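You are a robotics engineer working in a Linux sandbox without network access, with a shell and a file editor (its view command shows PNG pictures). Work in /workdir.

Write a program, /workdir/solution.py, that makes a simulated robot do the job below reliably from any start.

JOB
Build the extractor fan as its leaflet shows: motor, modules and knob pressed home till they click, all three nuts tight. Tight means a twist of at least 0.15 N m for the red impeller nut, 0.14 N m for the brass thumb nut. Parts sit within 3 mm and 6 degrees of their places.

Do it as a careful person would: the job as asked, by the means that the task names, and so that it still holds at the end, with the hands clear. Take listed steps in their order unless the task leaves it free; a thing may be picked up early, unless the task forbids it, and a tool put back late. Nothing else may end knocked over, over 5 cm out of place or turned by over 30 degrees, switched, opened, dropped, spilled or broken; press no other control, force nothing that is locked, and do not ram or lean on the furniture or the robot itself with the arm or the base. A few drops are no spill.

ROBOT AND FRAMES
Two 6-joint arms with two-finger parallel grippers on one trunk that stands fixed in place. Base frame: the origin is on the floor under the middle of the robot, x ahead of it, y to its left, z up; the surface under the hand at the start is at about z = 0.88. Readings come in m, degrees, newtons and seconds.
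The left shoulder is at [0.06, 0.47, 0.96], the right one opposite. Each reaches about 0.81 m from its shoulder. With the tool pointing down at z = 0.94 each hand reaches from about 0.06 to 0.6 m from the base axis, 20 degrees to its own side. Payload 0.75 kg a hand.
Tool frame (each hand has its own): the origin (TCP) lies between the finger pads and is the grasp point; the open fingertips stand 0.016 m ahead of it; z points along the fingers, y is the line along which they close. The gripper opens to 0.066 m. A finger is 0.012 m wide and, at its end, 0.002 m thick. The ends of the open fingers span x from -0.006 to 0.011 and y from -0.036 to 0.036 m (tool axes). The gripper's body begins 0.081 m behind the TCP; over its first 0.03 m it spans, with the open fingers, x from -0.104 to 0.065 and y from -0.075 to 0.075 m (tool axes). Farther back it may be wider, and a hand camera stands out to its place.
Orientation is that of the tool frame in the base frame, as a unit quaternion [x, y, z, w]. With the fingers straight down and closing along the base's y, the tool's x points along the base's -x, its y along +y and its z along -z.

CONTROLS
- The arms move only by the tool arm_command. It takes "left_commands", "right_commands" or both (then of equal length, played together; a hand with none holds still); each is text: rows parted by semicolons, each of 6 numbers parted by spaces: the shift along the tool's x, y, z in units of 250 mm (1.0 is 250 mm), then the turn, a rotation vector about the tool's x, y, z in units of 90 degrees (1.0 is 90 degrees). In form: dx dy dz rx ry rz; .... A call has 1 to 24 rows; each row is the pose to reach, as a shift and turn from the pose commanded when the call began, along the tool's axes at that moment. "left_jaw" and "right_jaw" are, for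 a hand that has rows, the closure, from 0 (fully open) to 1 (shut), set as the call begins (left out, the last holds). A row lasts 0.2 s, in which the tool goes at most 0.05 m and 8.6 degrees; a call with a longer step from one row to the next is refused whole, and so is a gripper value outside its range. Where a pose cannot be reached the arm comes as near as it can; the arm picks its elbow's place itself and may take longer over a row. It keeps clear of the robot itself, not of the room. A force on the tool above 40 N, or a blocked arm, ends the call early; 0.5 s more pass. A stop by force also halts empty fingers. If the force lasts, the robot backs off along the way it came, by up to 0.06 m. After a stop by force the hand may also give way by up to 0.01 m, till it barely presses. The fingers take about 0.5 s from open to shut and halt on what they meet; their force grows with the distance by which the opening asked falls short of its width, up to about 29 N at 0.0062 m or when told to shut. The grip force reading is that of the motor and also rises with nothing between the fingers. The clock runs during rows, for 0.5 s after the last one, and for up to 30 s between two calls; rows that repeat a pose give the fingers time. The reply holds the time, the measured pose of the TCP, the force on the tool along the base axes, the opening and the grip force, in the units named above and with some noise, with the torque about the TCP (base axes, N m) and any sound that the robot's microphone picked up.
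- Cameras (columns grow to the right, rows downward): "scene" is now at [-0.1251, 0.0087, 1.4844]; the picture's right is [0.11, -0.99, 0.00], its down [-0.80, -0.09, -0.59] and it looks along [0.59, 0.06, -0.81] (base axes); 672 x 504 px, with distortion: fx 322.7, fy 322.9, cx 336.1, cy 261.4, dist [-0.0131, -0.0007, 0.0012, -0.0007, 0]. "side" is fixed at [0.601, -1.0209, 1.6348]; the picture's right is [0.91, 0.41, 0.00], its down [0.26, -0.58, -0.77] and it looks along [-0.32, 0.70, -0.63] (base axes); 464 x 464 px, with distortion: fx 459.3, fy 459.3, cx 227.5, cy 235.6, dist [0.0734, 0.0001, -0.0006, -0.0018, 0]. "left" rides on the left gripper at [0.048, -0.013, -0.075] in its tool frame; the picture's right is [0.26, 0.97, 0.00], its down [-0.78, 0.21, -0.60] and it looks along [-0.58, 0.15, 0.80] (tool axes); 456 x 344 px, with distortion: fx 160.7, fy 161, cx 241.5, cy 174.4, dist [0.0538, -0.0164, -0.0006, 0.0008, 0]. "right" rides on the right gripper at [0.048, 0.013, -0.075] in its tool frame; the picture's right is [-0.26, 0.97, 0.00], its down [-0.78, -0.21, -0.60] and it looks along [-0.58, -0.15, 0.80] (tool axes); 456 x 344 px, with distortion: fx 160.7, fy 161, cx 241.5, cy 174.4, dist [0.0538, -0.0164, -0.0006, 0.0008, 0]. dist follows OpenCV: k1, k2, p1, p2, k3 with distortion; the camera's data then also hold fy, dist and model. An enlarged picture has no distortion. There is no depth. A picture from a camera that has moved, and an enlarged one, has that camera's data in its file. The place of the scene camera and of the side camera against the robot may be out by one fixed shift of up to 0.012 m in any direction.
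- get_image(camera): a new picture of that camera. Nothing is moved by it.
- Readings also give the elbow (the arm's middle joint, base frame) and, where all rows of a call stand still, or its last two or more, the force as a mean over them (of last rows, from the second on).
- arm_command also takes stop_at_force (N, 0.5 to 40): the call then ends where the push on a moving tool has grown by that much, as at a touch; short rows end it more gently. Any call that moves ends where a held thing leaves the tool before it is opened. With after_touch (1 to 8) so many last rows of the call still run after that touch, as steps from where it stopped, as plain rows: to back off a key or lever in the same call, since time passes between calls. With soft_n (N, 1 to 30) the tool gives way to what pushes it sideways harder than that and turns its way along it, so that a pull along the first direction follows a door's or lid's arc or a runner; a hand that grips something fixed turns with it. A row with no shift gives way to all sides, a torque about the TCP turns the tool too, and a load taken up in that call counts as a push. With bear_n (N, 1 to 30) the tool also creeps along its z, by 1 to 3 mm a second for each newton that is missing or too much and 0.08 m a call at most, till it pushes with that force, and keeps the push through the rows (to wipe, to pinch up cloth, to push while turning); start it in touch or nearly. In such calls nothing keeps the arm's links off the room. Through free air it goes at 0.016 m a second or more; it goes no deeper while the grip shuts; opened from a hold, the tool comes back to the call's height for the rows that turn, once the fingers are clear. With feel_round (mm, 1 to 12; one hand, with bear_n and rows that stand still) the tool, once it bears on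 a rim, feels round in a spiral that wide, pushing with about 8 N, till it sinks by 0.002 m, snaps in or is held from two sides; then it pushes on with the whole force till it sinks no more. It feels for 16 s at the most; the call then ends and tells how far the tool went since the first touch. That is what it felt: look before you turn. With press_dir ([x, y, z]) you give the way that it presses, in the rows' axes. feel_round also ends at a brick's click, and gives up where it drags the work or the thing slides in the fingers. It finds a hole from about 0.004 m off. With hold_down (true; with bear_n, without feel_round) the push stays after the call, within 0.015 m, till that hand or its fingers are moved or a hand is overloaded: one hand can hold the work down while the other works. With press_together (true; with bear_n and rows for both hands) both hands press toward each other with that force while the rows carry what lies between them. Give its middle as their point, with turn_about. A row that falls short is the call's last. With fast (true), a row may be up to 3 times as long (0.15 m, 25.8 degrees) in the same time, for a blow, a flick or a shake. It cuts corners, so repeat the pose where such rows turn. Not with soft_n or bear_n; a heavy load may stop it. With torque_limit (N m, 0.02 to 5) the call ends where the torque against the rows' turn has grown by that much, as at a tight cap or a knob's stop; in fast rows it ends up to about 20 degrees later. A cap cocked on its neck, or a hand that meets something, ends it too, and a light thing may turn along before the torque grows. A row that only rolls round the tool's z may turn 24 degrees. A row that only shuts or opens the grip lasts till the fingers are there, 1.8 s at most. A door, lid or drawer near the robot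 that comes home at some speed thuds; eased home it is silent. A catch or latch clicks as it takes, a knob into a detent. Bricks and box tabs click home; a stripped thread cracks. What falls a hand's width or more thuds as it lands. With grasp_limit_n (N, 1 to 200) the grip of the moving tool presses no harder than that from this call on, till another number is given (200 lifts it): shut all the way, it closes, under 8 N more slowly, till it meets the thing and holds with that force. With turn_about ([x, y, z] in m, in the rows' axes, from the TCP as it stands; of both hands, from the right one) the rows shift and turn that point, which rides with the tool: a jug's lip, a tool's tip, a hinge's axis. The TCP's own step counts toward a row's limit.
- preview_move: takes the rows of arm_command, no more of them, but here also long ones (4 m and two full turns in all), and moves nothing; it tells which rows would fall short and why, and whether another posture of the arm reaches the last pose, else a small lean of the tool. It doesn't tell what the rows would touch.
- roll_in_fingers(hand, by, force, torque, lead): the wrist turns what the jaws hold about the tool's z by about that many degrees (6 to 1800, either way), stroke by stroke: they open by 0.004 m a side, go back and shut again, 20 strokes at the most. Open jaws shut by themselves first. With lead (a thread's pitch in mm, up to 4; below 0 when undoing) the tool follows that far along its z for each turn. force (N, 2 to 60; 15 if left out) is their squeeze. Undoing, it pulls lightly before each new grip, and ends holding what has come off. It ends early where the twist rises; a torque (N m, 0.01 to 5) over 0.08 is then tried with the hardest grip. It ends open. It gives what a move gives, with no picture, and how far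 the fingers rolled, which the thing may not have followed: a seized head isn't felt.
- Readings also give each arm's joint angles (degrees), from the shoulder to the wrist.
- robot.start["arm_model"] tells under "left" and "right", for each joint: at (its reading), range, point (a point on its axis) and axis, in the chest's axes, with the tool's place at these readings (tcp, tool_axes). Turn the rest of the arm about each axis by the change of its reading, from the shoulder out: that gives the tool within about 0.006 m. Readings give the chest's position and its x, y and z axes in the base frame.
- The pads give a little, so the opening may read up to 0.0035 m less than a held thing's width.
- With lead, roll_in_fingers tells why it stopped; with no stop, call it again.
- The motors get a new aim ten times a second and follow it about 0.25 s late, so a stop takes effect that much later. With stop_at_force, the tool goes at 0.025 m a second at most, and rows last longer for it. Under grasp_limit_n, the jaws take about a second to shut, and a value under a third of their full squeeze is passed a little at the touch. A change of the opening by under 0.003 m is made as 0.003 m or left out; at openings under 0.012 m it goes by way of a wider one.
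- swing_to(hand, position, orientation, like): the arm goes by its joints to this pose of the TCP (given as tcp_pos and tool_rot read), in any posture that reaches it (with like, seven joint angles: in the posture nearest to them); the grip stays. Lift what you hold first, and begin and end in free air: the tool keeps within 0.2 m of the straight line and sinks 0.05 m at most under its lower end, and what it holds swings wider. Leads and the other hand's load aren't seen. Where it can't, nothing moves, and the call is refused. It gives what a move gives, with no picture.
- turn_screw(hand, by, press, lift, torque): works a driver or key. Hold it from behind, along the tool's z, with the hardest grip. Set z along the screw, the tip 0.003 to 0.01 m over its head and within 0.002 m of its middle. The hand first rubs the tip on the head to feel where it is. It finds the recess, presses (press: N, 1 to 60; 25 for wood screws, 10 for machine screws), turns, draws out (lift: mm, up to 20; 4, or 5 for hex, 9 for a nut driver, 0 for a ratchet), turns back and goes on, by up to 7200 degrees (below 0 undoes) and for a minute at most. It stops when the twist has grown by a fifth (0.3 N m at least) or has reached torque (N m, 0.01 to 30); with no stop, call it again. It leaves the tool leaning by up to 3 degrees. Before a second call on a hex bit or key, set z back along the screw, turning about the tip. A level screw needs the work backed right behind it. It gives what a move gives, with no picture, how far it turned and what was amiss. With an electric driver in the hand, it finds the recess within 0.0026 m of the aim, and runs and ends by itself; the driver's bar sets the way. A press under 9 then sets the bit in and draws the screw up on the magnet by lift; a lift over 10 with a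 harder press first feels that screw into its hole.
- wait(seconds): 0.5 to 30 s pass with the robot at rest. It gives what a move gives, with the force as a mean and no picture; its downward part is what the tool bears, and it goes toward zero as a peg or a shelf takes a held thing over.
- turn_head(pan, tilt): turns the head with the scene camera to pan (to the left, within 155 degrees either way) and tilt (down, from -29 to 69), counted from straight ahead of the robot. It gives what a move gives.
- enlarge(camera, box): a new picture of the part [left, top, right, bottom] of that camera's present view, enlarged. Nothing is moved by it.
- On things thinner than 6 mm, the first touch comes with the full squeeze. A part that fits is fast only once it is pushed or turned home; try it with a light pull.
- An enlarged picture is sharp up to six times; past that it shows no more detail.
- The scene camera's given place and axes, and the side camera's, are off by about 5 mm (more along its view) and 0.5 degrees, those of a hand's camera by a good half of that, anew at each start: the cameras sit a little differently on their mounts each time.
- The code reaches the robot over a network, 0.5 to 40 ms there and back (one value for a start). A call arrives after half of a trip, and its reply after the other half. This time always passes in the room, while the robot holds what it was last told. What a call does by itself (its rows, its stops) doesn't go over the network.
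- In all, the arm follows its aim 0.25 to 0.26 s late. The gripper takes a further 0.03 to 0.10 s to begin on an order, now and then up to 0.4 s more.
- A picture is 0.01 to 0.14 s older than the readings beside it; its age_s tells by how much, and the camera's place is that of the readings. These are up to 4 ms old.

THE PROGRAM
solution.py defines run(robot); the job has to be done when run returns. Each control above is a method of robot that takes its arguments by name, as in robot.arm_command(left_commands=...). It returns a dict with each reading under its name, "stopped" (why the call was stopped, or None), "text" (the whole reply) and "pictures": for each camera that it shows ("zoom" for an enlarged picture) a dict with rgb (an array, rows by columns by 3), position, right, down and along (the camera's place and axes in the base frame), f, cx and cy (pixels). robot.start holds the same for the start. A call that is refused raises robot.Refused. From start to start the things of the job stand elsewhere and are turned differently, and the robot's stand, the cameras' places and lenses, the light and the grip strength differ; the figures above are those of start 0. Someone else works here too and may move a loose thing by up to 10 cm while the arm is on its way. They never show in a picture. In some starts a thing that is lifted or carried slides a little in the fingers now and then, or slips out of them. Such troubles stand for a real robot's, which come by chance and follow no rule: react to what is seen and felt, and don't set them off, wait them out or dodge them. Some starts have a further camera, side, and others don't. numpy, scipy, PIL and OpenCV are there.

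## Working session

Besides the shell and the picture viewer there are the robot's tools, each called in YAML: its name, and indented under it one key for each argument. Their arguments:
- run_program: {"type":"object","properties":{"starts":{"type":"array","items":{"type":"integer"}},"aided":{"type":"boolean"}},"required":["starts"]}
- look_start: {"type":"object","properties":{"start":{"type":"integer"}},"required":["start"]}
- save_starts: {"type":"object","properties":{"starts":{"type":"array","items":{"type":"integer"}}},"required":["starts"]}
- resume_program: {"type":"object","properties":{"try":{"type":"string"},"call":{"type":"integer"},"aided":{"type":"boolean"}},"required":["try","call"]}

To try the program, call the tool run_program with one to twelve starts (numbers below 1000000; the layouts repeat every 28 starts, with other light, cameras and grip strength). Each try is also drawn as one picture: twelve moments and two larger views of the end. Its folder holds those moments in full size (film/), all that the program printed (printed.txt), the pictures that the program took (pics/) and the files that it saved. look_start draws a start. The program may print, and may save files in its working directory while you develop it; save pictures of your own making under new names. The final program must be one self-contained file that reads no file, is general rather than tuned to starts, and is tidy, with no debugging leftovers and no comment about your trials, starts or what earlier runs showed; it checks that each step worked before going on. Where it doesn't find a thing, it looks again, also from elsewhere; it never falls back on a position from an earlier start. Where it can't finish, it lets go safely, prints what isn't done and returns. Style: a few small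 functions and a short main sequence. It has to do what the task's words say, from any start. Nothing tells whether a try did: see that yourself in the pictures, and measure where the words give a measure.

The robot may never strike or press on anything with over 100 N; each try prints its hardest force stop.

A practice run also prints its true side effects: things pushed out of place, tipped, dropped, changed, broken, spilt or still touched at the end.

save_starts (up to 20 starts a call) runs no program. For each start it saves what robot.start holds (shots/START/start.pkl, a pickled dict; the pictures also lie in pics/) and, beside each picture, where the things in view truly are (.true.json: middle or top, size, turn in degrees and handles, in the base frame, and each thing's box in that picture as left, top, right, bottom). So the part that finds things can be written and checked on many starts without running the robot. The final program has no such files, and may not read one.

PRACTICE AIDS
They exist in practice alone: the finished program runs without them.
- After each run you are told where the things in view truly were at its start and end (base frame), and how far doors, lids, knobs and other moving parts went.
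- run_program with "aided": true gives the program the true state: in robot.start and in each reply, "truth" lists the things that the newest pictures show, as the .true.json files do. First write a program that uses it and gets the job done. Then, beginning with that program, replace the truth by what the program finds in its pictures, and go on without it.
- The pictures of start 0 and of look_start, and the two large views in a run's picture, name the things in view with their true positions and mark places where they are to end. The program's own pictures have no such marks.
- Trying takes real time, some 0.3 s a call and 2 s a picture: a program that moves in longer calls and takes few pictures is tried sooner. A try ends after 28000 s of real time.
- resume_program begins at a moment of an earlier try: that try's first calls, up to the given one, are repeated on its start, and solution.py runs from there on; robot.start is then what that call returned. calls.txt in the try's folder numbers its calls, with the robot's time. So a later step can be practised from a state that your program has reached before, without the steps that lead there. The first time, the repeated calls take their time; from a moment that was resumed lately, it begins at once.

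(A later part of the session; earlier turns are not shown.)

```bash
cd /workdir && cat src/h_room.py src/i_plan.py
```

```text
# ---------------------------------------------------------------- free space

COUNTER, BOARD = 0.880, 0.889
BOARD_SHAPE = Shape(6).box(110, 380, -9, 0)
# What stands round the board: x from, x to, y from, y to (from the board's middle) and height.
TOPS = ((-0.14, 0.6, -0.9, 0.385, COUNTER), (-0.11, 0.11, -0.38, 0.38, BOARD))
FLAT_CLUTTER = ((0.130, 0.182, -0.140, 0.060, 0.897), (0.130, 0.188, -0.234, -0.186, 0.892),
                (0.122, 0.175, -0.425, -0.286, 0.922))
MUG = ((0.131, 0.193, 0.143, 0.167, 0.976), (0.139, 0.185, 0.132, 0.178, 0.976), (0.150, 0.174, 0.124, 0.186, 0.976))
STERILISER = ((0.202, 0.6, -0.17, 0.066, 0.922), (0.238, 0.6, -0.17, 0.066, 0.945), (0.285, 0.6, -0.195, 0, 0.91))
CLEANER = ((0.178, 0.6, -0.46, -0.241, 0.932), (0.185, 0.6, -0.46, -0.33, 0.95), (0.22, 0.6, -0.46, -0.239, 1.0))
LEAFLET = ((-0.1, 0.2, -0.9, -0.405, 0.90), (-0.1, -0.05, -0.9, -0.405, 1.0), (-0.05, 0.06, -0.9, -0.405, 1.15),
           (0.06, 0.6, -0.9, -0.48, 1.15))
TALL_CLUTTER = (*MUG, *STERILISER, *CLEANER, *LEAFLET, (0.235, 0.6, 0.13, 0.40, 1.11), (0.34, 0.6, -0.9, 0.9, 1.40))
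TIGHT, CLOSE, ROOMY, WIDE, HIGH = range(5)


class Terrain:
    """The height of everything on the counter but for some parts, with several margins."""

    CELL = 2 * MM
    CORNER, SIZE = np.array([-0.1, -0.9]), np.array([500, 900])
    MARGINS = ((-1, 0), (1, 1), (3, 2.5), (6, 10), (10, 22))  # cells sideways, millimetres upward

    def __init__(self, rig, *left_out):
        heights = self.with_boxes(np.full(self.SIZE, COUNTER - 0.02, np.float32), rig, *TOPS, *TALL_CLUTTER)
        for part in (rig.housing, *rig.parts):
            if part.T is not None and part not in (*left_out, *(arm.held for arm in rig.arms)):
                points = apply(part.T, part.skin)
                np.maximum.at(heights, tuple(self.cells(points).T), points[:, 2].astype(np.float32))
        self.maps = [np.maximum(cv2.erode(heights, np.ones((3, 3))), heights - 6 * MM)]
        heights = self.with_boxes(heights, rig, *FLAT_CLUTTER)
        for n, up in self.MARGINS[1:]:
            self.maps.append(cv2.dilate(heights, cv2.getStructuringElement(cv2.MORPH_ELLIPSE, (2 * n + 1,) * 2)) + up * MM)

    def with_boxes(self, heights, rig, *boxes):
        for x0, x1, y0, y1, top in boxes:
            outline = self.cells(apply(rig.board, np.array([[x0, y0, 0], [x1, y0, 0], [x1, y1, 0], [x0, y1, 0]])))
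            heights = np.maximum(heights, cv2.fillConvexPoly(np.zeros_like(heights), outline[:, ::-1].copy(), top))
        return heights

    def cells(self, points):
        return np.clip(np.rint((points[..., :2] - self.CORNER) / self.CELL), 0, self.SIZE - 1).astype(np.int32)

    def lack(self, poses, points, margin):
        """For each pose, how much higher it would have to be to keep the points clear."""
        lacks = []
        for chunk in np.array_split(poses.astype(np.float32), len(poses) // 500 + 1):
            placed = points.astype(np.float32) @ chunk[:, :3, :3].transpose(0, 2, 1) + chunk[:, None, :3, 3]
            cells = self.cells(placed)
            lacks.append((self.maps[margin][cells[..., 0], cells[..., 1]] - placed[..., 2]).max(1, initial=-1))
        return np.concatenate(lacks)

    def in_sight(self, points, eyes):
        """For each eye, which of the points nothing hides from it."""
        ways, clear = unit(eyes[:, None] - points), True
        for distance in np.arange(0.004, 0.15, 0.004):
            cells = self.cells(points + distance * ways)
            clear &= self.maps[CLOSE][cells[..., 0], cells[..., 1]] < points[:, 2] + distance * ways[..., 2]
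        return clear

    def admits(self, poses, gap, margin):
        """Which poses of the tool are free; the hand's body gets a wider margin than the fingers."""
        tips, body = gripper_points(round(gap, 3))
        free = np.ones(len(poses), bool)
        wider = margin + (margin != TIGHT)
        for points, level in ((body[::23], wider), (tips[::11], margin), (body, wider), (tips, margin)):
            if free.any():
                free[free] = self.lack(poses[free], points, level) < 0
        return free


def travel(arm, goal, **options):
    """Goes to a pose, high enough to pass over what lies between."""
    chain, start, end = arm.chain, arm.q, arm.chain.joints(goal)
    poses = np.array([chain.tool(q) for q in np.linspace(start, end, int(abs(end - start).max() / 2.5) + 3)])
    poses[:, :3, 3] = np.linspace(poses[0, :3, 3], goal[:3, 3], len(poses))
    points = np.vstack(gripper_points(round(max(arm.gap, options.get("gap", 0)), 2)))
    if arm.held:
        points = np.vstack([points, apply(arm.load, arm.held.coarse)])
    lack = Terrain(arm.rig).lack(poses, points, HIGH)
    height = max((poses[:, 2, 3] + lack)[lack > 0], default=0)

    def raised(T, share=1.0):
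        return chain.joints(chain.reaching(shift(Z * max(height - T[2, 3], 0) * share) @ T))

    shares = np.linspace(0, 1, 5)
    path = [raised(poses[0], s) for s in shares] + [raised(T) for T in poses] + [raised(goal, s) for s in shares[::-1]]
    arm.trim = arm.trim / 2
    if not arm.follow(path, learn=0.3, **options):
        raise Trouble(f"the {arm.side} arm was stopped on its way")


def folded(arm):
    return np.array([-40 if arm.side == "left" else 40, -42, 103, 0, 112, 0])


def park(rig, but=None):
    """Folds the arms back, out of each other's way and out of the head's view."""
    for arm in rig.arms:
        if arm is not but and abs(arm.q - folded(arm)).max() > 8:
            travel(arm, arm.chain.tool(folded(arm)))


def tool_turn(yaw, lean=0, towards=0):
    """The fingers point down, turned by yaw, and then lean out in the direction towards."""
    return rot(-lean * toward(towards + 90)) @ rot(Z * yaw) @ DOWN


def vantages(arm, target, distances):
    """Poses from which the hand's camera sees a point, just ahead of the fingers."""
    out = heading(target - arm.chain.shoulder)
    turns = [tool_turn(out + yaw, lean, out + aside) for yaw in range(-150, 151, 30)
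             for lean, aside in ((0, 0), (15, 0), (20, -60), (20, 60), (30, 0), (35, -30), (35, 30), (45, 0), (15, 180))]
    poses = np.array([pose(turn, target - turn[:, 2] * d) for turn in turns for d in distances])
    return poses[arm.chain.margin(poses) > 4]


def calibrate(arm):
    """Learns the camera's place from the fingers, and the joints' offsets from a few views of the housing."""
    rig, sightings = arm.rig, 0
    poses = vantages(arm, apply(rig.housing.T, 0.02 * Z), (0.12, 0.16, 0.2))
    poses = poses[poses[:, 2, 3] > BOARD + 0.125]
    park(rig, arm)
    for k in range(4):
        joints = arm.chain.joints(poses)
        spreads = [rig.effects(T[:3, 3], arm, q) @ rig.doubt / np.repeat([[0.15], [0.6 * MM]], 3, 0) for T, q in zip(poses, joints)]
        worth = [np.linalg.slogdet(s @ s.T + np.eye(6))[1] for s in spreads] - abs(joints - arm.q).max(1) / 80
        travel(arm, poses[np.argmax(worth)], gap=WIDEST)
        if k == 0:
            find_mount(arm)
            take_tint(rig, arm.blank(), arm.view())
        sightings += rig.sight_housing([arm.view(rig.housing.corners)], arm) is not None
    if sightings < 3:
        raise Trouble(f"the {arm.side} camera does not show the housing")
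    arm.calibrated = True


def find_mount(arm):
    fingers = finger_shape(arm.gap)
    view = arm.view(apply(arm.T, fingers.edges[fingers.edges[:, 2] > -0.025, :3]))
    view.screens = []
    fit = register([view], fingers, view.tool, leeway(0.3, 2.5), view.eye, keep=5)
    if fit.score < 0.35:
        raise Trouble(f"the {arm.side} camera does not show the fingers")
    arm.mount = inv(fit.T) @ view.camera


# ---------------------------------------------------------------- choosing grips, stopovers and the housing's place

STANDOFF = 0.035
BACK = shift(-STANDOFF * Z)


def posture_costs(arm, tools, rise=0.015):
    """What speaks against these poses of the tool, as far as the arm goes."""
    cost = np.full(tools.shape[:-2], np.inf)
    level = (tools[..., 2, 2] < -0.5) & (abs(tools[..., 2, 1]) < 0.45)
    level &= norm(tools[..., :3, 3] - arm.chain.shoulder, axis=-1) < 0.76
    tools = tools[level]
    q = arm.chain.joints(tools)
    margin = np.minimum(q - Chain.LOW, Chain.HIGH - q).min(1)
    for T in (shift(rise * Z) @ tools, tools @ BACK):
        margin[margin > 0] = np.minimum(margin[margin > 0], arm.chain.margin(T[margin > 0]))
    cost[level] = (np.where(margin > 0, 1 + 3 * np.exp(-abs(margin) / 8), np.inf) + 3 * (1 + tools[:, 2, 2])
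                   + 8 * tools[:, 2, 1] ** 2 + 0.2 * (q[:, 5] / 180) ** 2 + (np.maximum(62 - q[:, 2], 0) / 12) ** 2)
    return cost


def room_costs(terrain, tools, grip):
    """What speaks against these poses of the tool, as far as the things round it go."""
    cost = np.full(len(tools), np.inf)
    k = np.flatnonzero(terrain.admits(tools, grip.ajar, TIGHT))
    k = k[terrain.admits(tools[k] @ BACK, grip.ajar, TIGHT)]
    cost[k] = 5
    for gap, margin, price in ((grip.ajar, CLOSE, 1.7), (grip.opening, CLOSE, 1), (grip.opening, ROOMY, 0)):
        k = k[terrain.admits(tools[k], gap, margin)]
        cost[k] = price
    return cost


def grip_costs(arm, part, grip, placements, terrain, rise=0.015):
    """For each placement of the part, what speaks against the best pose of the tool with this grip, and that pose."""
    tools = placements[:, None] @ part.spins @ grip.T
    cost = posture_costs(arm, tools, rise) + (grip.lean / 90) ** 2
    if len(placements) > 1:
        cost[cost.argsort(1).argsort(1) >= 3] = np.inf
    reached = np.isfinite(cost)
    if reached.any():
        cost[reached] += room_costs(terrain, tools[reached], grip)
    best = cost.argmin(1)
    return cost[range(len(best)), best], tools[range(len(best)), best]


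def home_costs(rig, part, holds, housings):
    """For each hold and each pose of the housing, what speaks against putting the part home."""
    terrain = Terrain(rig, part)
    costs = np.full((len(holds), len(housings)), np.inf)
    for k, (arm, grip) in enumerate(holds):
        if abs(grip.lean) <= (0 if part.fixing == "thread" else 34):
            tools = part.home @ part.spins @ grip.T
            foot_hidden = grip.lean > 12 and grip.point[2] > 20 * MM and part.fixing == "click"
            room = room_costs(terrain, rig.housing.T @ tools, grip) + (grip.lean / 20) ** 2 + 8 * foot_hidden
            tools, room = tools[np.isfinite(room)], room[np.isfinite(room)]
            posture = posture_costs(arm, housings[:, None] @ tools, part.depth + 8 * MM)
            costs[k] = (1 + (4 if part.fixing == "thread" else 2) * (posture - 1) + room).min(1, initial=np.inf)
    return costs


def may_roll_off(rig, part, T):
    """Whether a round part in that pose lies on its side, a short roll from the board's edge."""
    way = np.cross(Z, T[:3, 2]) * 0.65 * part.coarse[:, 0].max()
    track = apply(T, part.coarse.mean(0)) + np.outer([0, -1, 1], way)
    on_board = (abs(apply(inv(rig.board), track)[:, :2]) < [0.11, 0.38]).all(1)
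    return part.round and abs(T[2, 2]) < 0.2 and on_board[0] and not on_board.all()


def stopovers(rig, part, terrain):
    """Free places on the board, with the part upright or on its side."""
    headings = range(0, 360, 30)
    turns = [rot(Z * a) for a in headings[:1 if part.round else None]]
    if part.T[2, 2] < 0.5:
        side = toward(90 * round(heading(part.unspun(part.T)[2]) / 90))
        turns += [rot(Z * a) @ rot(swing(side, Z)) for a in headings]
    spots = apply(rig.board, np.array([[x, y, 0] for x in np.arange(-4, 5) * 0.021 for y in np.arange(-17, 18) * 0.021]))
    places = np.array([shift(spot) @ T for T in (part.resting(turn, 0 * Z) for turn in turns) for spot in spots])
    places = places[terrain.lack(places, part.coarse, WIDE) < (Terrain.MARGINS[WIDE][1] + 1) * MM]
    upright = places[:, 2, 2] > 0.5
    random = np.random.default_rng(0)
    places = np.vstack([random.permutation(places[upright])[:300], random.permutation(places[~upright])[:60]])
    return places[[not may_roll_off(rig, part, T) for T in places]]


def holds_now(rig, part, terrain):
    """Each arm with each grip, what speaks against taking the part so, and the pose of the tool."""
    holds = [(arm, grip) for arm in rig.arms for grip in part.grips]
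    here = [grip_costs(arm, part, grip, part.unspun(part.T)[None], terrain) for arm, grip in holds]
    return holds, np.array([cost[0] for cost, _ in here]), [tools[0] for _, tools in here]


def plan(rig, part):
    """The first move of the cheapest way to bring a part home, if any: arm, grip, the tool's pose, and a stopover or None."""
    terrain = Terrain(rig, part)
    holds, first, tools = holds_now(rig, part, terrain)
    last = home_costs(rig, part, holds, rig.housing.T[None])[:, 0]
    if not np.isfinite(first.min() + last.min()):
        return None
    onward = last
    if (first + last).min() > first.min() + last.min() + 4:
        places = stopovers(rig, part, terrain)
        table = np.full((len(holds), len(places)), np.inf)
        for k, (arm, grip) in enumerate(holds):
            if first[k] < first.min() + 2.5 or last[k] < last.min() + 3 or 30 < abs(grip.lean) < (60 if part.T[2, 2] < 0.5 else 36):
                table[k] = grip_costs(arm, part, grip, places, terrain)[0]
        for _ in range(3):
            via = table + (table + onward[:, None]).min(0) + 2 * norm(places[:, :2, 3] - part.T[:2, 3], axis=1) + 2
            onward = np.minimum(last, via.min(1, initial=np.inf))
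    k = (first + onward).argmin()
    if not np.isfinite(first[k] + onward[k]):
        return None
    return *holds[k], tools[k], places[via[k].argmin()] if onward[k] < last[k] else None


def plan_move(rig, part, point, least):
    """Arm, part, grip, the tool's pose and a free place for moving a part at least so far from a point, or None."""
    terrain = Terrain(rig, part)
    holds, first, tools = holds_now(rig, part, terrain)
    places = stopovers(rig, part, terrain)
    apart = norm(places[:, :2, 3] - point[:2], axis=1)
    cheap = np.argsort(first)[:30]
    total = np.array([first[k] + grip_costs(holds[k][0], part, holds[k][1], places, terrain)[0] for k in cheap])
    total += np.where(apart > least, 5 * apart, np.inf) + 4 * (places[:, 2, 2] < 0.5)
    if not np.isfinite(total.min(initial=np.inf)):
        return None
    k, place = np.unravel_index(total.argmin(), total.shape)
    arm, grip = holds[cheap[k]]
    return arm, part, grip, tools[cheap[k]], places[place]


def plan_aside(rig, part):
    """A move that takes away the loose neighbour which keeps the fingers from a part, or None."""
    def best_grip(*left_out):
        return holds_now(rig, part, Terrain(rig, part, *left_out))[1].min()

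    now = best_grip()
    for other in rig.parts:
        if now < 7 or other is part or other.mounted or other.T is None:
            continue
        if norm(other.centre - part.centre) < other.radius + 0.12 and best_grip(other) < now - 4:
            move = plan_move(rig, other, part.centre, other.radius + 0.08)
            if move:
                return move
    return None


def slide_goals(rig):
    """Poses on the board to which the housing could slide, what speaks against each, and which parts are in its way."""
    steps = np.array([(x * 0.015, y * 0.02, a) for x in range(-5, 4) for y in range(-9, 10) for a in range(-60, 61, 20)])

    def after(steps):
        turns = Rotation.from_rotvec(np.outer(steps[:, 2], Z), degrees=True).as_matrix()
        poses = np.tile(rig.housing.T, (len(steps), 1, 1))
        poses[:, :3, :3] = turns @ poses[:, :3, :3]
        poses[:, :2, 3] += steps[:, :2]
        return poses

    corners = np.array([[x, y, 0, 1] for x in (-0.08, 0.08) for y in (-0.055, 0.055)])
    corners = corners @ (inv(rig.board) @ after(steps)).transpose(0, 2, 1)
    steps = steps[(abs(corners[..., :2]) < [0.11, 0.29]).all((1, 2))]
    cost = 2.5 + 10 * norm(steps[:, :2], axis=1) + abs(steps[:, 2]) / 40
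    ways = [inv(after(steps * share)).astype(np.float32) for share in np.linspace(0, 1, 7)]
    in_way = np.zeros((len(steps), len(rig.parts)), bool)
    for k, part in enumerate(rig.parts):
        if part.T is not None and not part.mounted:
            points = np.unique(np.round(apply(part.T, part.coarse)[:, :2] / 0.006), axis=0).astype(np.float32) * 0.006
            room = np.array([(abs(points @ B[:, :2, :2].transpose(0, 2, 1) + B[:, None, :2, 3]) - [0.09, 0.065]).max(2).min(1)
                             for B in ways])
            in_way[:, k] = room.min(0) < np.minimum(room[0] - MM, 0.005)
            crowding = 60 * np.maximum(np.minimum(room[0], 0.045) - room[-1].clip(min=0), 0)
            cost += np.where(in_way[:, k], 7 + 100 * part.radius, crowding)
    return after(steps), cost, in_way


def taking_costs(rig, part, handover, *left_out):
    """Roughly, what speaks against getting a part into each hold, by way of a stopover or, at that price, the other hand."""
    holds, first, _ = holds_now(rig, part, Terrain(rig, part, *left_out))
    if part.mounted:
        return holds, np.zeros((len(holds), 1))
    for arm in rig.arms:
        own = np.array([hold[0] is arm for hold in holds])
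        first[own] = np.minimum(first[own], first[own].min() + 4)
    return holds, np.minimum(first, first.min() + handover)[:, None]


def plan_slide(rig, part):
    """Arm, grip, goal and the parts in the way for sliding the housing, if that makes the part or its place easier to reach."""
    handover = 7 if part.mounted or plan(rig, part) else 60
    holds, first = taking_costs(rig, part, handover)
    staying = (first + home_costs(rig, part, holds, rig.housing.T[None])).min()
    if staying < 9:
        return None
    goals, cost, in_way = slide_goals(rig)
    apart = norm(goals[:, :2, 3] - part.centre[:2], axis=1) - norm(rig.housing.T[:2, 3] - part.centre[:2])
    first = np.where(apart > 0.05, taking_costs(rig, part, handover, rig.housing, *rig.mounted)[1], first)
    cost += (first + home_costs(rig, part, holds, goals)).min(0)
    goals, in_way, cost = (each[cost < staying - 1] for each in (goals, in_way, cost))
    grips = np.array([grip.T for grip in rig.housing.grips])
    room = room_costs(Terrain(rig), rig.housing.T @ grips, rig.housing.grips[0])
    total = np.array([cost[:, None] + room + (posture_costs(arm, rig.housing.T @ grips)
                                              + posture_costs(arm, goals[:, None] @ grips)) / 2 for arm in rig.arms])
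    if not total.min(initial=np.inf) < staying:
        return None
    side, goal, grip = np.unravel_index(total.argmin(), total.shape)
    return rig.arms[side], rig.housing.grips[grip], goals[goal], list(compress(rig.parts, in_way[goal]))
```

```bash
cd /workdir && cat src/k_hands.py src/l_nuts.py
```

```text
# ---------------------------------------------------------------- picking and placing

def look_at(arm, part):
    """Refines the pose of a part in front of the hand's camera, unless another one hides it."""
    rig, others = arm.rig, arm.rig.others(part)
    if arm.blank().shows(apply(part.T, part.coarse), others).mean() < 0.35:
        return
    view = arm.view(part.centre + (part.corners - part.centre) * (1 + 0.008 / part.radius))
    fit = register([view], part.shape, part.T, leeway(3, np.array([3, 3, 1.5])), others=others)
    if fit.score < 0.36 or colour_match(rig, view, part, fit.T, others) < 0.015:
        raise Trouble(f"the {part.name} is not where it was")
    part.T = fit.T
    if check_ends(view, part, others):
        raise Trouble(f"the {part.name} lies the other way round")


def look_in_hand(arm):
    """Refines the pose of the held part in the fingers. Gives the view."""
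    part = arm.held
    others = arm.rig.others(part)
    view = arm.view(part.centre + (part.corners - part.centre) * (1 + 0.006 / part.radius))
    pads = apply(view.tool, Grip.DEPTH * MM * Z)
    snug, loose = (register([view], part.shape, view.tool @ arm.load, leeway(*np.array(spread), view.tool), pads, others)
                   for spread in (([0.3, 0.6, 0.3], [1, 0.7, 0.7]), ([3, 7, 3], [2.5, 1, 3])))
    fit = loose if loose.score > snug.score + 0.04 else snug
    if fit.score < 0.35:
        raise Trouble(f"the {part.name} is not in the fingers as it was")
    arm.grip = arm.grip.at(inv(fit.T) @ view.tool)
    return view


def look_at_housing(arm, *closer):
    """The pose of the housing as the hand's camera sees it."""
    housing = arm.rig.sight_housing([arm.view(arm.rig.housing.corners), *closer], arm)
    if housing is None:
        raise Trouble("the housing is not where it was")
    return housing


def take_hold(arm, part, grip, tool):
    """Goes to a part, looks at it from near by and grips it."""
    rig, planned = arm.rig, tool @ inv(grip.T)
    park(rig, arm)
    terrain = Terrain(rig) if part is rig.housing else Terrain(rig, part)
    roomy = terrain.admits(np.array([tool, tool @ BACK]), grip.opening, CLOSE).all()
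    travel(arm, tool @ BACK, gap=grip.opening if roomy else grip.ajar)
    for back in (14 * MM, 0):
        if part is not rig.housing:
            look_at(arm, part)
        tool = part.aligned(look_at_housing(arm) if part is rig.housing else part.T, planned) @ grip.T
        arm.settle(tool @ shift(-back * Z), -6 * MM * tool[:3, 2], 6 if back else 1.6)
    arm.stay(5, 0, grasp_limit_n=200)
    if abs(arm.gap - grip.width) > 4.5 * MM or arm.gap < grip.width / 4:
        raise Trouble(f"the fingers missed the {part.name}")


def pick(arm, part, grip, tool):
    take_hold(arm, part, grip, tool)
    before = part.T if part.name == "impeller" else part.aligned(part.T, tool @ inv(grip.T))
    arm.held, arm.grip, arm.taken_from = part, grip.at(inv(before) @ arm.T), before
    arm.line(shift(15 * MM * Z) @ arm.T)
    arm.line(arm.chain.reaching(shift(20 * MM * Z) @ arm.T), 0.6)
    look_in_hand(arm)


def tool_for(arm, T, rise=0.015):
    """The best pose of the tool that puts the held part at T."""
    part, now = arm.held, arm.T @ arm.load
    if norm((now - T)[:2, 3]) < 8 * MM and angle(now[:3, 2], T[:3, 2]) < 20:
        return part.aligned(T, now) @ arm.grip.T
    terrain = Terrain(arm.rig)
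    for allowance in (0, 2 * MM, 5 * MM):
        cost, tools = grip_costs(arm, part, arm.grip, shift(allowance * Z) @ T[None], terrain, rise - allowance)
        if np.isfinite(cost[0]):
            return part.aligned(T, tools[0] @ arm.load) @ arm.grip.T
    raise Trouble(f"there is no room to put the {part.name} down")


def release(arm, grip):
    """Opens the fingers and draws them back."""
    arm.line(arm.T)
    if arm.held:
        arm.held.T, arm.held = arm.T @ arm.load, None
    arm.stay(3, grip.ajar)
    arm.line(arm.T @ BACK)


def set_down(arm, T):
    part, tool = arm.held, tool_for(arm, T)
    travel(arm, shift(15 * MM * Z) @ tool)
    with suppress(Trouble):
        look_in_hand(arm)
    tool = part.aligned(T, tool @ arm.load) @ arm.grip.T
    arm.line(shift(4 * MM * Z) @ tool)
    arm.line(shift(-2 * MM * Z) @ tool, 0.1)
    release(arm, arm.grip)
    look_at(arm, part)


def slide(arm, grip, goal):
    """Slides the housing over the board."""
    rig = arm.rig
    start = rig.housing.T
    take_hold(arm, rig.housing, grip, start @ grip.T)
    start = rig.housing.T
    hold = inv(start) @ arm.T
    arm.follow([arm.chain.joints(between(start, goal, share) @ hold) for share in np.linspace(0, 1, 30)], 0.25)
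    reached = arm.T @ inv(hold)
    rig.move_housing(pose(rot(Z * heading(reached[:3, 0])), [*reached[:2, 3], BOARD]))
    rig.doubt_housing(4, 5)
    release(arm, grip)
    look_at_housing(arm)


# ---------------------------------------------------------------- fitting parts

def place_seen(arm):
    """The place of the held part in the housing, as the arm reckons."""
    rig, part = arm.rig, arm.held
    close = look_in_hand(arm)
    if part.name != "cover":
        return look_at_housing(arm, close) @ part.home
    held = arm.T @ arm.load
    view = rig.view(np.vstack([rig.housing.corners, apply(held, part.shape.corners)]))
    view.screens = [(finger_shape(arm.gap), arm.T)]
    housing = rig.sight_housing([view], least=0.35)
    fit = register([view], part.shape, held, leeway(np.array([0.3, 0.3, 1]), np.array([2, 2, 0.5])))
    if housing is None or fit.score < 0.35:
        raise Trouble("the head's camera does not show the cover over the housing")
    return held @ inv(fit.T) @ housing @ part.home


def hover(arm):
    """Brings the held part to just above its place. Gives the tool's pose with the part home."""
    rig, part = arm.rig, arm.held
    tool = tool_for(arm, rig.housing.T @ part.home, part.depth + 8 * MM)
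    if norm((arm.T @ arm.load - tool @ arm.load)[:2, 3]) > 10 * MM:
        travel(arm, arm.chain.reaching(shift((part.depth + 22 * MM) * Z) @ tool))
    for above, within in ((12 * MM, 3), (5 * MM, 1.3)):
        tool = part.aligned(place_seen(arm), tool @ arm.load) @ arm.grip.T
        if arm.chain.margin(tool) < -5:
            raise Trouble(f"the {part.name} does not reach its place in this grip")
        arm.settle(shift((part.depth + above) * Z) @ tool, 6 * MM * Z, within, arm.load[:3, 3], 0.3)
    return tool


def height_above(arm, tool):
    """How far the held part is above where it would be with the tool in that pose."""
    return (arm.T @ arm.load - tool @ arm.load)[2, 3]


def dip_in(arm, tool, attempt):
    """Tilts the held part so that an edge catches at the mouth of its place, and glides it up to that catch."""
    part = arm.held
    tilt = -10 if part.name in ("impeller", "knob") else 10
    mouth = shift(part.depth * Z) @ tool @ arm.load
    ways = np.array([mouth[:3, :3] @ toward(corner) for corner in (55, 125, 235, 305)])
    tools = np.array([shift(-1.5 * MM * way) @ turn_about(mouth[:3, 3], tilt * np.cross(Z, way)) @ mouth @ arm.grip.T
                      for way in ways])
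    outward = ways @ unit(mouth[:3, 3] - arm.chain.shoulder)
    cost = posture_costs(arm, tools, 5 * MM) + room_costs(Terrain(arm.rig), tools, arm.grip) + 3 * outward
    if not np.isfinite(cost).any():
        return tool
    k = np.argsort(cost)[attempt % np.isfinite(cost).sum()]
    arm.settle(shift(5 * MM * Z) @ tools[k], 5 * MM * Z, 0.9, arm.load[:3, 3], 0.2)
    arm.line(shift(-1.5 * MM * Z) @ tools[k], 0.06)
    arm.glide((arm.T @ arm.load)[:3, 3], 5 * MM * ways[k])
    arm.line(shift((1.5 * ways[k] - 5 * Z) * MM) @ arm.T, 0.05)
    return shift([*(arm.T @ arm.load - mouth)[:2, 3], 0]) @ shift(ways[k] * MM) @ tool


def press(arm, clicks, forces=(11, 16, 20, 23, 26, 30)):
    """Leans down harder and harder till so many clicks have been heard."""
    for force in forces:
        if arm.rig.clicks < clicks:
            arm.bear(force)


def enter(arm, clicks):
    """Gets the held part into the mouth of its place. Gives the tool's pose with the part home."""
    rig, part = arm.rig, arm.held
    for attempt in range(12):
        tool = hover(arm)
        if attempt % 2 and part.radius < 0.06:
            tool = dip_in(arm, tool, attempt // 2)
        arm.line(shift((part.depth - 3.5 * MM) * Z) @ tool, 0.07)
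        rig.doubt_housing(1.5, 3)
        if part.fixing:
            press(arm, clicks, (11, 16, 20))
            if rig.clicks >= clicks or height_above(arm, place_seen(arm) @ arm.grip.T) < part.depth - 3 * MM:
                return tool
        elif height_above(arm, tool) < part.depth - 0.7 * MM:
            arm.line(shift((part.depth - 7 * MM) * Z) @ tool, 0.07)
            if height_above(arm, tool) < part.depth - 3 * MM:
                return tool
        arm.line(shift(12 * MM * Z) @ arm.T)
    raise Trouble(f"the {part.name} does not go in")


def approach(rig, part, grips):
    """Brings a hand up to a part that sits in the housing, ready for the best of some grips. Gives its arm."""
    terrain = Terrain(rig, part)
    ways = [(*grip_costs(arm, part, grip, part.T[None], terrain), arm, grip) for arm in rig.arms for grip in grips]
    cost, tools, arm, grip = min(ways, key=lambda way: way[0][0])
    if not np.isfinite(cost[0]):
        raise Trouble(f"the {part.name} is out of reach")
    park(rig, arm)
    travel(arm, tools[0] @ BACK, gap=grip.ajar)
    return arm


def press_on_top(arm, part, clicks):
    """Pushes a part down with the fingertips, which stand above it."""
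    turn = arm.T[:3, :3]
    tip = min((np.array([x, 0, FINGERTIP]) * MM for x in TIP_EDGES), key=lambda point: turn[2] @ point)
    top = part.top + max(part.T[2, 3] - (arm.rig.housing.T @ part.home)[2, 3], 0)
    tool = pose(turn, apply(look_at_housing(arm) @ part.home, top * Z) - turn @ tip)
    arm.line(shift(14 * MM * Z) @ tool)
    arm.stay(4, part.straddle)
    arm.settle(shift(5 * MM * Z) @ tool, 5 * MM * Z, 1.5, tip)
    arm.line(shift(-2 * MM * Z) @ tool, 0.1)
    press(arm, clicks)
    arm.line(shift(16 * MM * Z) @ tool)


def insert(arm):
    """Lowers the held part into its place, and presses it till it clicks if it is one that does."""
    rig, part = arm.rig, arm.held
    clicks = rig.clicks_due + (part.fixing == "click")
    tool = enter(arm, clicks)
    if part.fixing:
        press(arm, clicks)
    else:
        arm.line(shift(-MM * Z) @ tool, 0.08)
        arm.bear(5)
    release(arm, arm.grip)
    for _ in range(2):
        if part.fixing and rig.clicks < clicks:
            press_on_top(arm, part, clicks)


# ---------------------------------------------------------------- nuts

STROKE = 150  # the wrist rolls this far either way
LIGHT_GRIP, TURNING_GRIP, FULL_GRIP = 9, 20, 200
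THREAD = 7 * MM


def roll(arm, degrees, step=22, about=np.eye(4), **options):
    """Turns the tool about the z of a frame that rides with it; tells whether it got there."""
    count = int(abs(degrees) / step) + 1
    aims = [arm.aim @ about @ pose(rot(Z * degrees * (k + 1) / count)) @ inv(about) for k in range(count)]
    return all(arm.command(aims[k:k + 24], **options) for k in range(0, count, 24))


def centre_over(arm, point):
    """Puts the tool upright on a point, without rolling it."""
    for _ in range(6):
        goal = pose(rot(swing(arm.T[:3, 2], -Z)) @ arm.T[:3, :3], point)
        if arm.miss(goal, Grip.DEPTH * MM * Z, 0.4) < 0.9:
            break
        arm.line(goal, learn=0.4)


def look_at_nut(arm, nut):
    """Finds how high on its thread the nut is."""
    rig = arm.rig
    rig.doubt_housing(4, 2)
    home = look_at_housing(arm) @ nut.home
    nut.T = shift((nut.T - home)[2, 3] * Z) @ home
    view = arm.view(nut.centre + (nut.corners - nut.centre) * 1.6)
    fit = register([view], nut.shape, nut.T, leeway(0.3, np.array([0.5, 0.5, 2])), others=rig.others(nut))
    if fit.score < 0.35:
        raise Trouble(f"the {nut.name} is not on its thread")
    nut.T = fit.T
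    return (nut.T - home)[2, 3]


def regrip(arm, nut, force):
    """Lets go of the nut, rolls the wrist back and grips again. Gives the nut's height on its thread."""
    grip = nut.grips[0]
    arm.stay(3, grip.ajar + 3 * MM)
    centre_over(arm, apply(nut.T, grip.point) + Grip.DEPTH * MM * Z)
    roll(arm, -STROKE - arm.q[5])
    height = look_at_nut(arm, nut)
    centre_over(arm, apply(nut.T, grip.point) + Grip.DEPTH * MM * Z)
    arm.stay(6, 0, grasp_limit_n=force)
    return height


def start_thread(arm):
    """Sets the held nut on the tip of its thread and gives it a first, gentle turn about its own axis."""
    nut, tool = arm.held, hover(arm)
    arm.line(shift((THREAD - 2 * MM) * Z) @ tool, 0.05)
    arm.stay(2, 0, grasp_limit_n=LIGHT_GRIP)
    for _ in range(2):
        arm.bear(2)
    roll(arm, max(arm.q[5] - STROKE, -120), 8, arm.load, torque_limit=0.1)
    nut.T, nut.mounted, arm.held = shift(THREAD * Z) @ tool @ arm.load, True, None


def press_by_nut(arm):
    """Lifts the loose motor a little by the nut in the fingers, and presses it home anew."""
    tool = arm.T
    arm.stay(2, 0, grasp_limit_n=FULL_GRIP)
    arm.line(shift(4 * MM * Z) @ tool, 0.1)
    arm.line(tool, 0.1)
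    press(arm, arm.rig.clicks_due)
    arm.line(arm.T)


def tighten(arm, nut):
    """Twists the nut on in small steps; tells whether it got tight."""
    regrip(arm, nut, FULL_GRIP)
    arm.bear(8)
    twists, tight = [], False
    while arm.q[5] < STROKE and not tight:
        roll(arm, 8, 2.1)
        twists.append(arm.reading("moment")[2])
        tight = twists[-1] > 0.42 or sum(twist > 0.22 for twist in twists[-8:]) >= 3
    arm.line(arm.T)
    return tight


def screw(arm, nut):
    """Runs a nut down its thread, stroke by stroke, and tightens it."""
    rig, stops, on_motor = arm.rig, 0, nut.name == "red nut"
    for _ in range(18):
        near = regrip(arm, nut, TURNING_GRIP) < 2 * MM
        if on_motor and rig.clicks < rig.clicks_due:
            press_by_nut(arm)
            continue
        arm.bear(2 if on_motor else 4)
        stops = 0 if roll(arm, 2 * STROKE, 8 if near or stops else 22, torque_limit=0.09) else stops + 1
        arm.line(arm.T)
        if stops > (not near) and tighten(arm, nut):
            arm.stay(3, nut.grips[0].opening)
            if look_at_nut(arm, nut) < 3 * MM:
                return release(arm, nut.grips[0])
    raise Trouble(f"the {nut.name} does not get tight")


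def reseat(rig):
    """If something was heard to pop out, presses on what is mounted till it has clicked in again."""
    for part in rig.mounted[::-1]:
        with suppress(Trouble):
            if rig.clicks < rig.clicks_due and part.name == "red nut":
                screw(approach(rig, part, part.grips[:1]), part)
            elif rig.clicks < rig.clicks_due and part.fixing == "click":
                grips = [grip for a in (0, 90) for grip in leaning((0, 0, part.top / MM + 8), a, part.straddle / MM)]
                press_on_top(approach(rig, part, grips), part, rig.clicks_due)
    if rig.clicks < rig.clicks_due:
        raise Trouble("something has popped out and does not click in again")
```

```bash
cd /workdir && cat src/m_job.py src/c_parts.py
```

```text
# ---------------------------------------------------------------- the job

def get_ready(rig):
    """Finds the board and the housing, calibrates both arms and finds the parts."""
    for arm in rig.arms:
        if rig.board is None:
            arm.follow([folded(arm)])
    park(rig)
    find_board(rig)
    find_housing(rig)
    for arm in rig.arms:
        if not arm.calibrated:
            calibrate(arm)
    park(rig)
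    find_board(rig)
    survey(rig)
    seek(rig, rig.parts)


def shift_part(arm, part, grip, tool, place):
    pick(arm, part, grip, tool)
    set_down(arm, place)


def secure(rig):
    """Takes what might roll off the board away from its edge."""
    survey(rig)
    for part in rig.parts:
        if part.T is not None and may_roll_off(rig, part, part.T):
            inspect(rig, part)
            move = plan_move(rig, part, part.centre, 0.04)
            if move:
                shift_part(*move)


def make_way(rig, part):
    """Moves a neighbour aside and slides the housing, as far as the part or its place is hard to reach."""
    aside = None if part.mounted else plan_aside(rig, part)
    if aside:
        shift_part(*aside)
    for _ in range(5):
        move = plan_slide(rig, part)
        if move is None:
            break
        arm, grip, goal, in_way = move
        aside = next(filter(None, (plan_move(rig, other, goal[:3, 3], 0.125 + other.radius) for other in in_way)), None)
        if aside:
            shift_part(*aside)
        else:
            slide(arm, grip, goal)


def fetch(rig, part):
    """Gets a part into a hand that can put it home, if need be by way of stopovers. Gives that arm."""
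    for _ in range(5):
        move = plan(rig, part)
        if move is None:
            break
        arm, grip, tool, stopover = move
        pick(arm, part, grip, tool)
        if stopover is None:
            return arm
        set_down(arm, stopover)
    raise Trouble(f"there is no way to bring the {part.name} home")


def mount(rig, part):
    """Finds a part and brings it home, from wherever it is."""
    seek(rig, [part])
    if part.T is None:
        part.T = rig.housing.T @ part.home
    inspect(rig, part)
    if part.mounted and not part.fixing:
        return
    make_way(rig, part)
    arm = approach(rig, part, part.grips[:1]) if part.mounted else fetch(rig, part)
    if part.fixing == "thread":
        if arm.held:
            start_thread(arm)
        return screw(arm, part)
    insert(arm)
    if not part.fixing:
        inspect(rig, part)
    if not (part.mounted or rig.clicks > rig.clicks_due):
        raise Trouble(f"the {part.name} does not go home")


def build_on(rig, part):
    """Adds a part to the fan, once all that came before it sits fast."""
    if not (part.fixing == "click" and rig.clicks > rig.clicks_due):
        survey(rig)
        if part.name != "red nut":
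            reseat(rig)
        mount(rig, part)
    part.T, part.mounted, part.done = rig.housing.T @ part.home, True, True
    if part is rig.cover:
        rig.close_housing()


def let_go(arm):
    """Frees the hand: what it holds is left where it has clicked in, or else set down on the board."""
    rig, part = arm.rig, arm.held
    if part and arm.gap < arm.grip.width / 4:
        part.T, arm.held = None, None
    elif part and rig.clicks > rig.clicks_due:
        release(arm, arm.grip)
        part.mounted = True
    elif part:
        part.T, terrain = arm.T @ arm.load, Terrain(rig)
        places = stopovers(rig, part, terrain)
        cost = grip_costs(arm, part, arm.grip, places, terrain)[0] + 5 * norm(places[:, :2, 3] - part.T[:2, 3], axis=1)
        set_down(arm, places[cost.argmin()] if np.isfinite(cost).any() else arm.taken_from)
    else:
        arm.stay(3, arm.gap + 7 * MM)


def persist(rig, step, *arguments, tries=10):
    """Does a step; after each mishap it frees the hands and starts that step anew."""
    for left in reversed(range(tries)):
        try:
            return step(rig, *arguments)
        except Trouble as trouble:
            print(f"{trouble}; trying again" if left else trouble)
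            for arm in rig.arms:
                for k in range(4):
                    with suppress(Trouble):
                        if arm.held or k == 0:
                            let_go(arm)
            if not left or any(arm.held for arm in rig.arms):
                raise


def run(robot):
    rig = Rig(robot)
    try:
        persist(rig, get_ready, tries=3)
        with suppress(Trouble):
            persist(rig, secure, tries=3)
        for part in rig.parts:
            persist(rig, build_on, part)
        persist(rig, reseat, tries=2)
        print("The fan is built.")
    except Trouble:
        print("Not done:", ", ".join(part.name for part in rig.parts if not part.done) or "a part has come loose")
    with suppress(Trouble):
        persist(rig, park, tries=3)
# ---------------------------------------------------------------- the fan's parts and the gripper

SEAT, STUDS = (-27, 0), ((75, 50), (-75, -50))
GREEN_SOCKET, BLUE_SOCKET, ROUND_SOCKET = (47, 40), (60, -2), (58, -43)
FLOOR, WALL = 4, 26
WIDEST = 0.066
DOWN = np.diag([-1.0, 1, -1])
FINGERTIP, TIP_EDGES = 15.9, (-1.8, 8.55)
PAD_MIDDLE = 3.4


def housing_shape():
    s = Shape(2.5).slab(87, 62, 0, FLOOR).box(90, 65, 0, WALL, wall=3, inner_foot=False).rectangle(87, 62, FLOOR, side=-1)
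    for at in (GREEN_SOCKET, BLUE_SOCKET):
        s.box(17.5, 12.5, FLOOR, 11, at, wall=3)
    s.tube(26.5, FLOOR, 11, SEAT, hole=22.5).tube(13.2, FLOOR, 11, ROUND_SOCKET, hole=10.6)
    for at in STUDS:
        s.tube(5, FLOOR, 33, at).tube(2.8, 33, 91, at, rims=(1,))
    return s


def impeller_shape():
    s = Shape().tube(15.7, 0, 28, hole=4.2, rims=(1,))
    blade = np.array([[x, y, 8.3 + 0.4 * y] for x, y in ((13, -4.9), (41.2, -14.7), (41.2, 14.4), (13, 4.8))])
    for k in range(7):
        corners = blade @ rot(Z * k * 360 / 7).T
        s.block(np.vstack([corners - 1.2 * Z, corners]), [(4, 5), (5, 6), (6, 7)])
    return s


def motor_shape():
    s = Shape(1.5).tube(22, 0.4, 21.9).tube(21, 21.9, 23, rims=(1,), sides=False).tube(3.5, 23, 61.5)
    return s.circle(22.1, 7.8).circle(22.1, 16.7).circle(17.85, 23).circle(19.05, 23)


def cover_shape(s, z):
    """Adds the cover to a shape, with its rim at that height."""
    s.box(90, 65, z, z + 53).tube(19, z + 53, z + 67, SEAT, rims=(1,))
    for k, r in enumerate((44.4, 37.6, 34.2, 30.6, 26.8, 23.3)):
        s.circle(r, z + 53, SEAT, (-1) ** (k + 1))
    for at in STUDS:
        s.circle(3.5, z + 53, at, -1)
    return s.circle(4.1, z + 53, BLUE_SOCKET, -1)


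def brass_nut_shape():
    return Shape(1).tube(11, 0.5, 12.2, hole=3.3, rims=(0,)).tube(10.3, 12.2, 13, hole=3.3, rims=(1,), sides=False)


def cap_shape(r, height):
    return Shape(1).tube(r, 0, height - 1.5, rims=(0,)).tube(0.93 * r, height - 1.5, height, rims=(1,), sides=False)


def capacitor_shape():
    s = Shape(1.5).tube(8.9, 0, 1, rims=(0,), sides=False).tube(10, 1, 41)
    return s.tube(8.9, 41, 42, rims=(1,), sides=False).circle(7.1, 42.1)


def end_mark(z, inner, outer):
    """Points on a spot in the middle of an end face, points round that spot, and the way that they face.

    A spot on the underside is a hole."""
    ring = np.array([toward(a) for a in range(0, 360, 30)])
    return [((np.vstack([ring * inner, ring * inner / 2]) + z * Z) * MM, (ring * outer + z * Z) * MM, Z if z else -Z)]


def label_marks():
    band = np.array([[x, 0, z] for x in range(-10, 11) for z in (34, 35, 36, 37)]) * MM
    return [(band + 9 * MM * side, band + 9 * MM * (side - Z), side) for side in (Y, -Y)]


def finger_sections(gap, side):
    """The corners of a finger's cross-sections, from its tip to the gripper's body."""
    sections = ((FINGERTIP, *TIP_EDGES, 0, 0.62), (-34.6, -19.6, 18.9, 5, 22.2), (-50, -24, 30, 6, 29), (-81, -24, 31, 8, 30))
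    return np.array([[[x, side * (gap / MM / 2 + u), z] for x, u in ((a, near), (b, near), (b, far), (a, far))]
                     for z, a, b, near, far in sections])


def finger_shape(gap, pieces=(0, 1, 2)):
    s = Shape(1.5)
    for side in (-1, 1):
        sections = finger_sections(gap, side)
        for k in pieces:
            s.block(np.vstack(sections[k:k + 2]), [(0, 1), (0, 4), (2, 6)] if k == 0 else [])
    return s


@cache
def gripper_points(gap):
    """Points on the fingers' front halves, and on the rest of the hand with its cameras."""
    body = finger_shape(gap, (1,)).slab(33, 75, -112, -81).slab(38, 23, -130, -84, (-70, 0))
    body.slab(17, 28, -98, -73, (50, 0)).slab(36, 36, -235, -215)
    return finger_shape(gap, (0,)).skin(4), body.skin(9)


# Colours against the board's, in logarithms: red over green, blue over green, brightness. Each with its spread.
COLOURS = {
    "white": ((-0.145, 0.25, 0.05), (0.04, 0.05, 0.3)), "grey": ((-0.145, 0.27, -0.57), (0.05, 0.07, 0.22)),
    "steel": ((-0.11, 0.23, -0.85), (0.07, 0.1, 0.27)), "black": ((-0.15, 0.29, -1.3), (0.07, 0.1, 0.32)),
    "red": ((0.9, 0.22, -0.25), (0.3, 0.2, 0.5)), "green": ((-0.62, -0.19, -0.4), (0.2, 0.15, 0.5)),
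    "yellow": ((0, -0.68, 0), (0.07, 0.24, 0.45)), "blue": ((-0.55, 0.72, -0.4), (0.15, 0.2, 0.5)),
    "brass": ((0.13, -0.57, -0.45), (0.12, 0.24, 0.6))}


class Part:
    """A part of the fan: its shape, its place in the housing, how it is gripped, and where it is.

    It looks the same after each of so many folds of a turn. Its marks tell one end from the other.
    To press it home, the fingers straddle whatever stands out of its top."""

    def __init__(self, name, colour, shape, grips, home=(0, 0, 0), depth=0, fixing=None, folds=24, top=0, straddle=0, marks=()):
        self.name, self.colour, self.shape, self.grips, self.marks = name, COLOURS[colour], shape, grips, marks
        self.home, self.depth = shift(np.array(home) * MM), depth * MM
        self.fixing, self.top, self.straddle = fixing, top * MM, straddle * MM
        self.round, self.spins = folds > 2, np.array([pose(rot(Z * k * 360 / folds)) for k in range(folds)])
        self.skin, self.coarse = shape.skin(1.8), shape.skin(8)
        self.middle = (shape.corners.min(0) + shape.corners.max(0)) / 2
        self.radius = norm(shape.corners - self.middle, axis=1).max()
        self.flip = turn_about(self.middle, 180 * X)
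        self.T, self.votes, self.mounted, self.done = None, 0, False, False

    @property
    def centre(self):
        return apply(self.T, self.middle)

    @property
    def corners(self):
        return apply(self.T, self.shape.corners)

    def stances(self):
        """The ways in which it may be turned: upright, and if it is small, propped on an edge or lying."""
        spins = range(0, 51, 13) if self.name == "impeller" else [0] if self.round else range(0, 360 // len(self.spins), 10)
        if self.radius < 0.02:
            tilts = ((32, 360, 36), (62, 360, 45), (90, 180, 20))
        elif self.radius < 0.03:
            tilts = ((35, 360, 45), (68, 360, 24), (90, 180, 15))
        else:
            tilts = ((20, 360, 60), (90, 360, 15), (112, 360, 24)) * (self.fixing == "click")
        return [rot(Z * spin) for spin in spins] + [rot(Z * a) @ rot(X * tilt) @ rot(Z * spin) for tilt, end, step in tilts
                                                    for a in range(0, end, step) for spin in (0, 90)[:2 - self.round]]

    def resting(self, turn, point):
        """The pose in which the part, turned so, rests on the level of a point with its middle above it."""
        corners = (self.shape.corners - self.middle) @ turn.T
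        return pose(turn, point - turn @ self.middle - Z * corners[:, 2].min())

    def unspun(self, T):
        """The same pose, with a round part turned about its axis so that its y is level."""
        up = T[2, :3]
        return T @ pose(rot(Z * heading(up))) if self.round and up[2] < 0.995 else T

    def aligned(self, T, like):
        """The same pose, with the part turned about its axis to be most like another pose."""
        if self.round:
            return pose(rot(swing(like[:3, 2], T[:3, 2])) @ like[:3, :3], T[:3, 3])
        return max(T @ self.spins, key=lambda spun: spun[:3, 0] @ like[:3, 0])

    def sits_in(self, housing, T):
        """Whether that pose is the part's place in the housing; a nut may still be up on its thread."""
        off = inv(housing.T @ self.home) @ self.aligned(T, housing.T @ self.home)
        return norm(off[:2, 3]) < 4 * MM and norm(rotvec(off)) < 9 and off[2, 3] < 3.5 * MM + self.depth * (self.fixing == "thread")


class Grip:
    """A pose of the tool in a part's frame: the pads lie on a point, and the tool leans from the part's axis."""

    DEPTH = 11

    def __init__(self, point, direction, width, lean, pad=PAD_MIDDLE, roll=0):
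        self.point, self.width, self.lean = np.array(point) * MM, width * MM, abs(roll) or lean
        self.opening, self.ajar = self.width + 16 * MM, self.width + 7 * MM
        turn = rot(Z * direction) @ rot(X * roll) @ rot(Y * lean) @ DOWN
        self.T = pose(turn, self.point - turn @ [pad, 0, self.DEPTH + 2 * bool(roll)] * MM)

    def at(self, T):
        """This grip as it really came out."""
        grip = copy(self)
        grip.T = T
        return grip


SLIGHT, STEEP, FROM_BEHIND = (0, 12, 24, 34), (40, 46, 54), (70, 90, 110, 128)


def leaning(point, direction, width, leans=SLIGHT):
    return [Grip(point, direction, width, lean) for lean in sorted({*leans, *(-lean for lean in leans)})]


def side_grips(widths, high, middle, low, length=None):
    """Grips for a part that may stand, lie or be upside down; widths go round it in quarter turns."""
    grips, long = [], high - middle > 5
    for k, width in enumerate(widths):
        grips += leaning((0, 0, high), 90 * k, width, SLIGHT + STEEP)
        grips += leaning((0, 0, middle), 90 * k, width, (SLIGHT + STEEP) * long + FROM_BEHIND)
        grips += leaning((0, 0, low), 90 * k, width, (78, 90, 102) * long + (134, 146))
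        grips += leaning((0, 0, high), 90 * k, width, (78, 90, 102) * long)
        if length:
            leans = (0, 12, -12, 25, -25, 40, -40) if len(widths) > 1 else (0,)
            grips += [Grip((0, 0, length / 2), 90 * k, length, lean, pad, roll)
                      for lean in leans for roll in (90, -90) for pad in ((-1, 8) if long else (PAD_MIDDLE,))]
    return grips


def nut_grips(width, height):
    """The first one has the nut on the tool's axis, for turning it."""
    others = [grip for grip in side_grips([width], 0.63 * height, 0.5 * height, 0.4 * height, height) if grip.lean]
    return [Grip((0, 0, 0.63 * height), 0, width, 0, pad=0), *others]


def hub_grips(z):
    return [grip for direction in range(0, 360, 20) for grip in leaning((*SEAT, z + 60), direction, 38)]


def open_housing():
    walls = [((x, y, 20), 0) for x in (-45, 0, 45) for y in (-63.5, 63.5)]
    walls += [((x, y, 20), 90) for x in (-88.5, 88.5) for y in (-25, 0, 25)]
    grips = [grip for point, a in walls for flip in (0, 180) for grip in leaning(point, a + flip, 3)]
    return Part("housing", "white", housing_shape(), grips, folds=1)


def closed_housing():
    return Part("housing", "white", cover_shape(housing_shape(), WALL), hub_grips(WALL), folds=1)


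def fan_parts():
    """The parts, in the order in which they go on."""
    ring = Shape(3).tube(52, 0, 47.6, hole=48.7)
    humidity = Shape(1.5).bevelled(14, 9, 43, 0.7)
    timer = Shape(1.5).bevelled(14, 9, 58.3, 0.7).tube(3, 58.3, 85)
    return [
        Part("duct ring", "grey", ring, leaning((0, 50.4, 37), 0, 3.3), (*SEAT, FLOOR), 13),
        Part("motor", "steel", motor_shape(), side_grips([44], 15, 12, 9), (*SEAT, FLOOR), 7, "click", top=23, straddle=22),
        Part("impeller", "black", impeller_shape(), leaning((0, 0, 22), 0, 31.5), (*SEAT, 28), 38),
        Part("red nut", "red", cap_shape(12.05, 14.8), nut_grips(24, 14.8), (*SEAT, 56), 9, "thread", marks=end_mark(0, 2.4, 8)),
        Part("humidity module", "green", humidity, side_grips([18, 28], 33, 23, 10, 43), (*GREEN_SOCKET, FLOOR), 7, "click", 2, 43,
             marks=label_marks()),
        Part("capacitor", "yellow", capacitor_shape(), side_grips([20], 33, 23, 10, 42), (*ROUND_SOCKET, FLOOR), 7, "click", top=42,
             marks=end_mark(42, 5, 8)),
        Part("timer module", "blue", timer, side_grips([18, 28], 48, 34, 12), (*BLUE_SOCKET, FLOOR), 7, "click", 2, 58, 10),
        Part("cover", "white", cover_shape(Shape(3), 0), hub_grips(0), (0, 0, WALL), 16, folds=1),
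        *(Part("brass nut", "brass", brass_nut_shape(), nut_grips(22, 13), (*at, 79), 12, "thread") for at in STUDS),
        Part("knob", "blue", cap_shape(9.05, 14), side_grips([18], 8.8, 7, 5.5, 14), (*BLUE_SOCKET, 80), 9, "click", top=14,
             marks=end_mark(0, 2, 6))]
```

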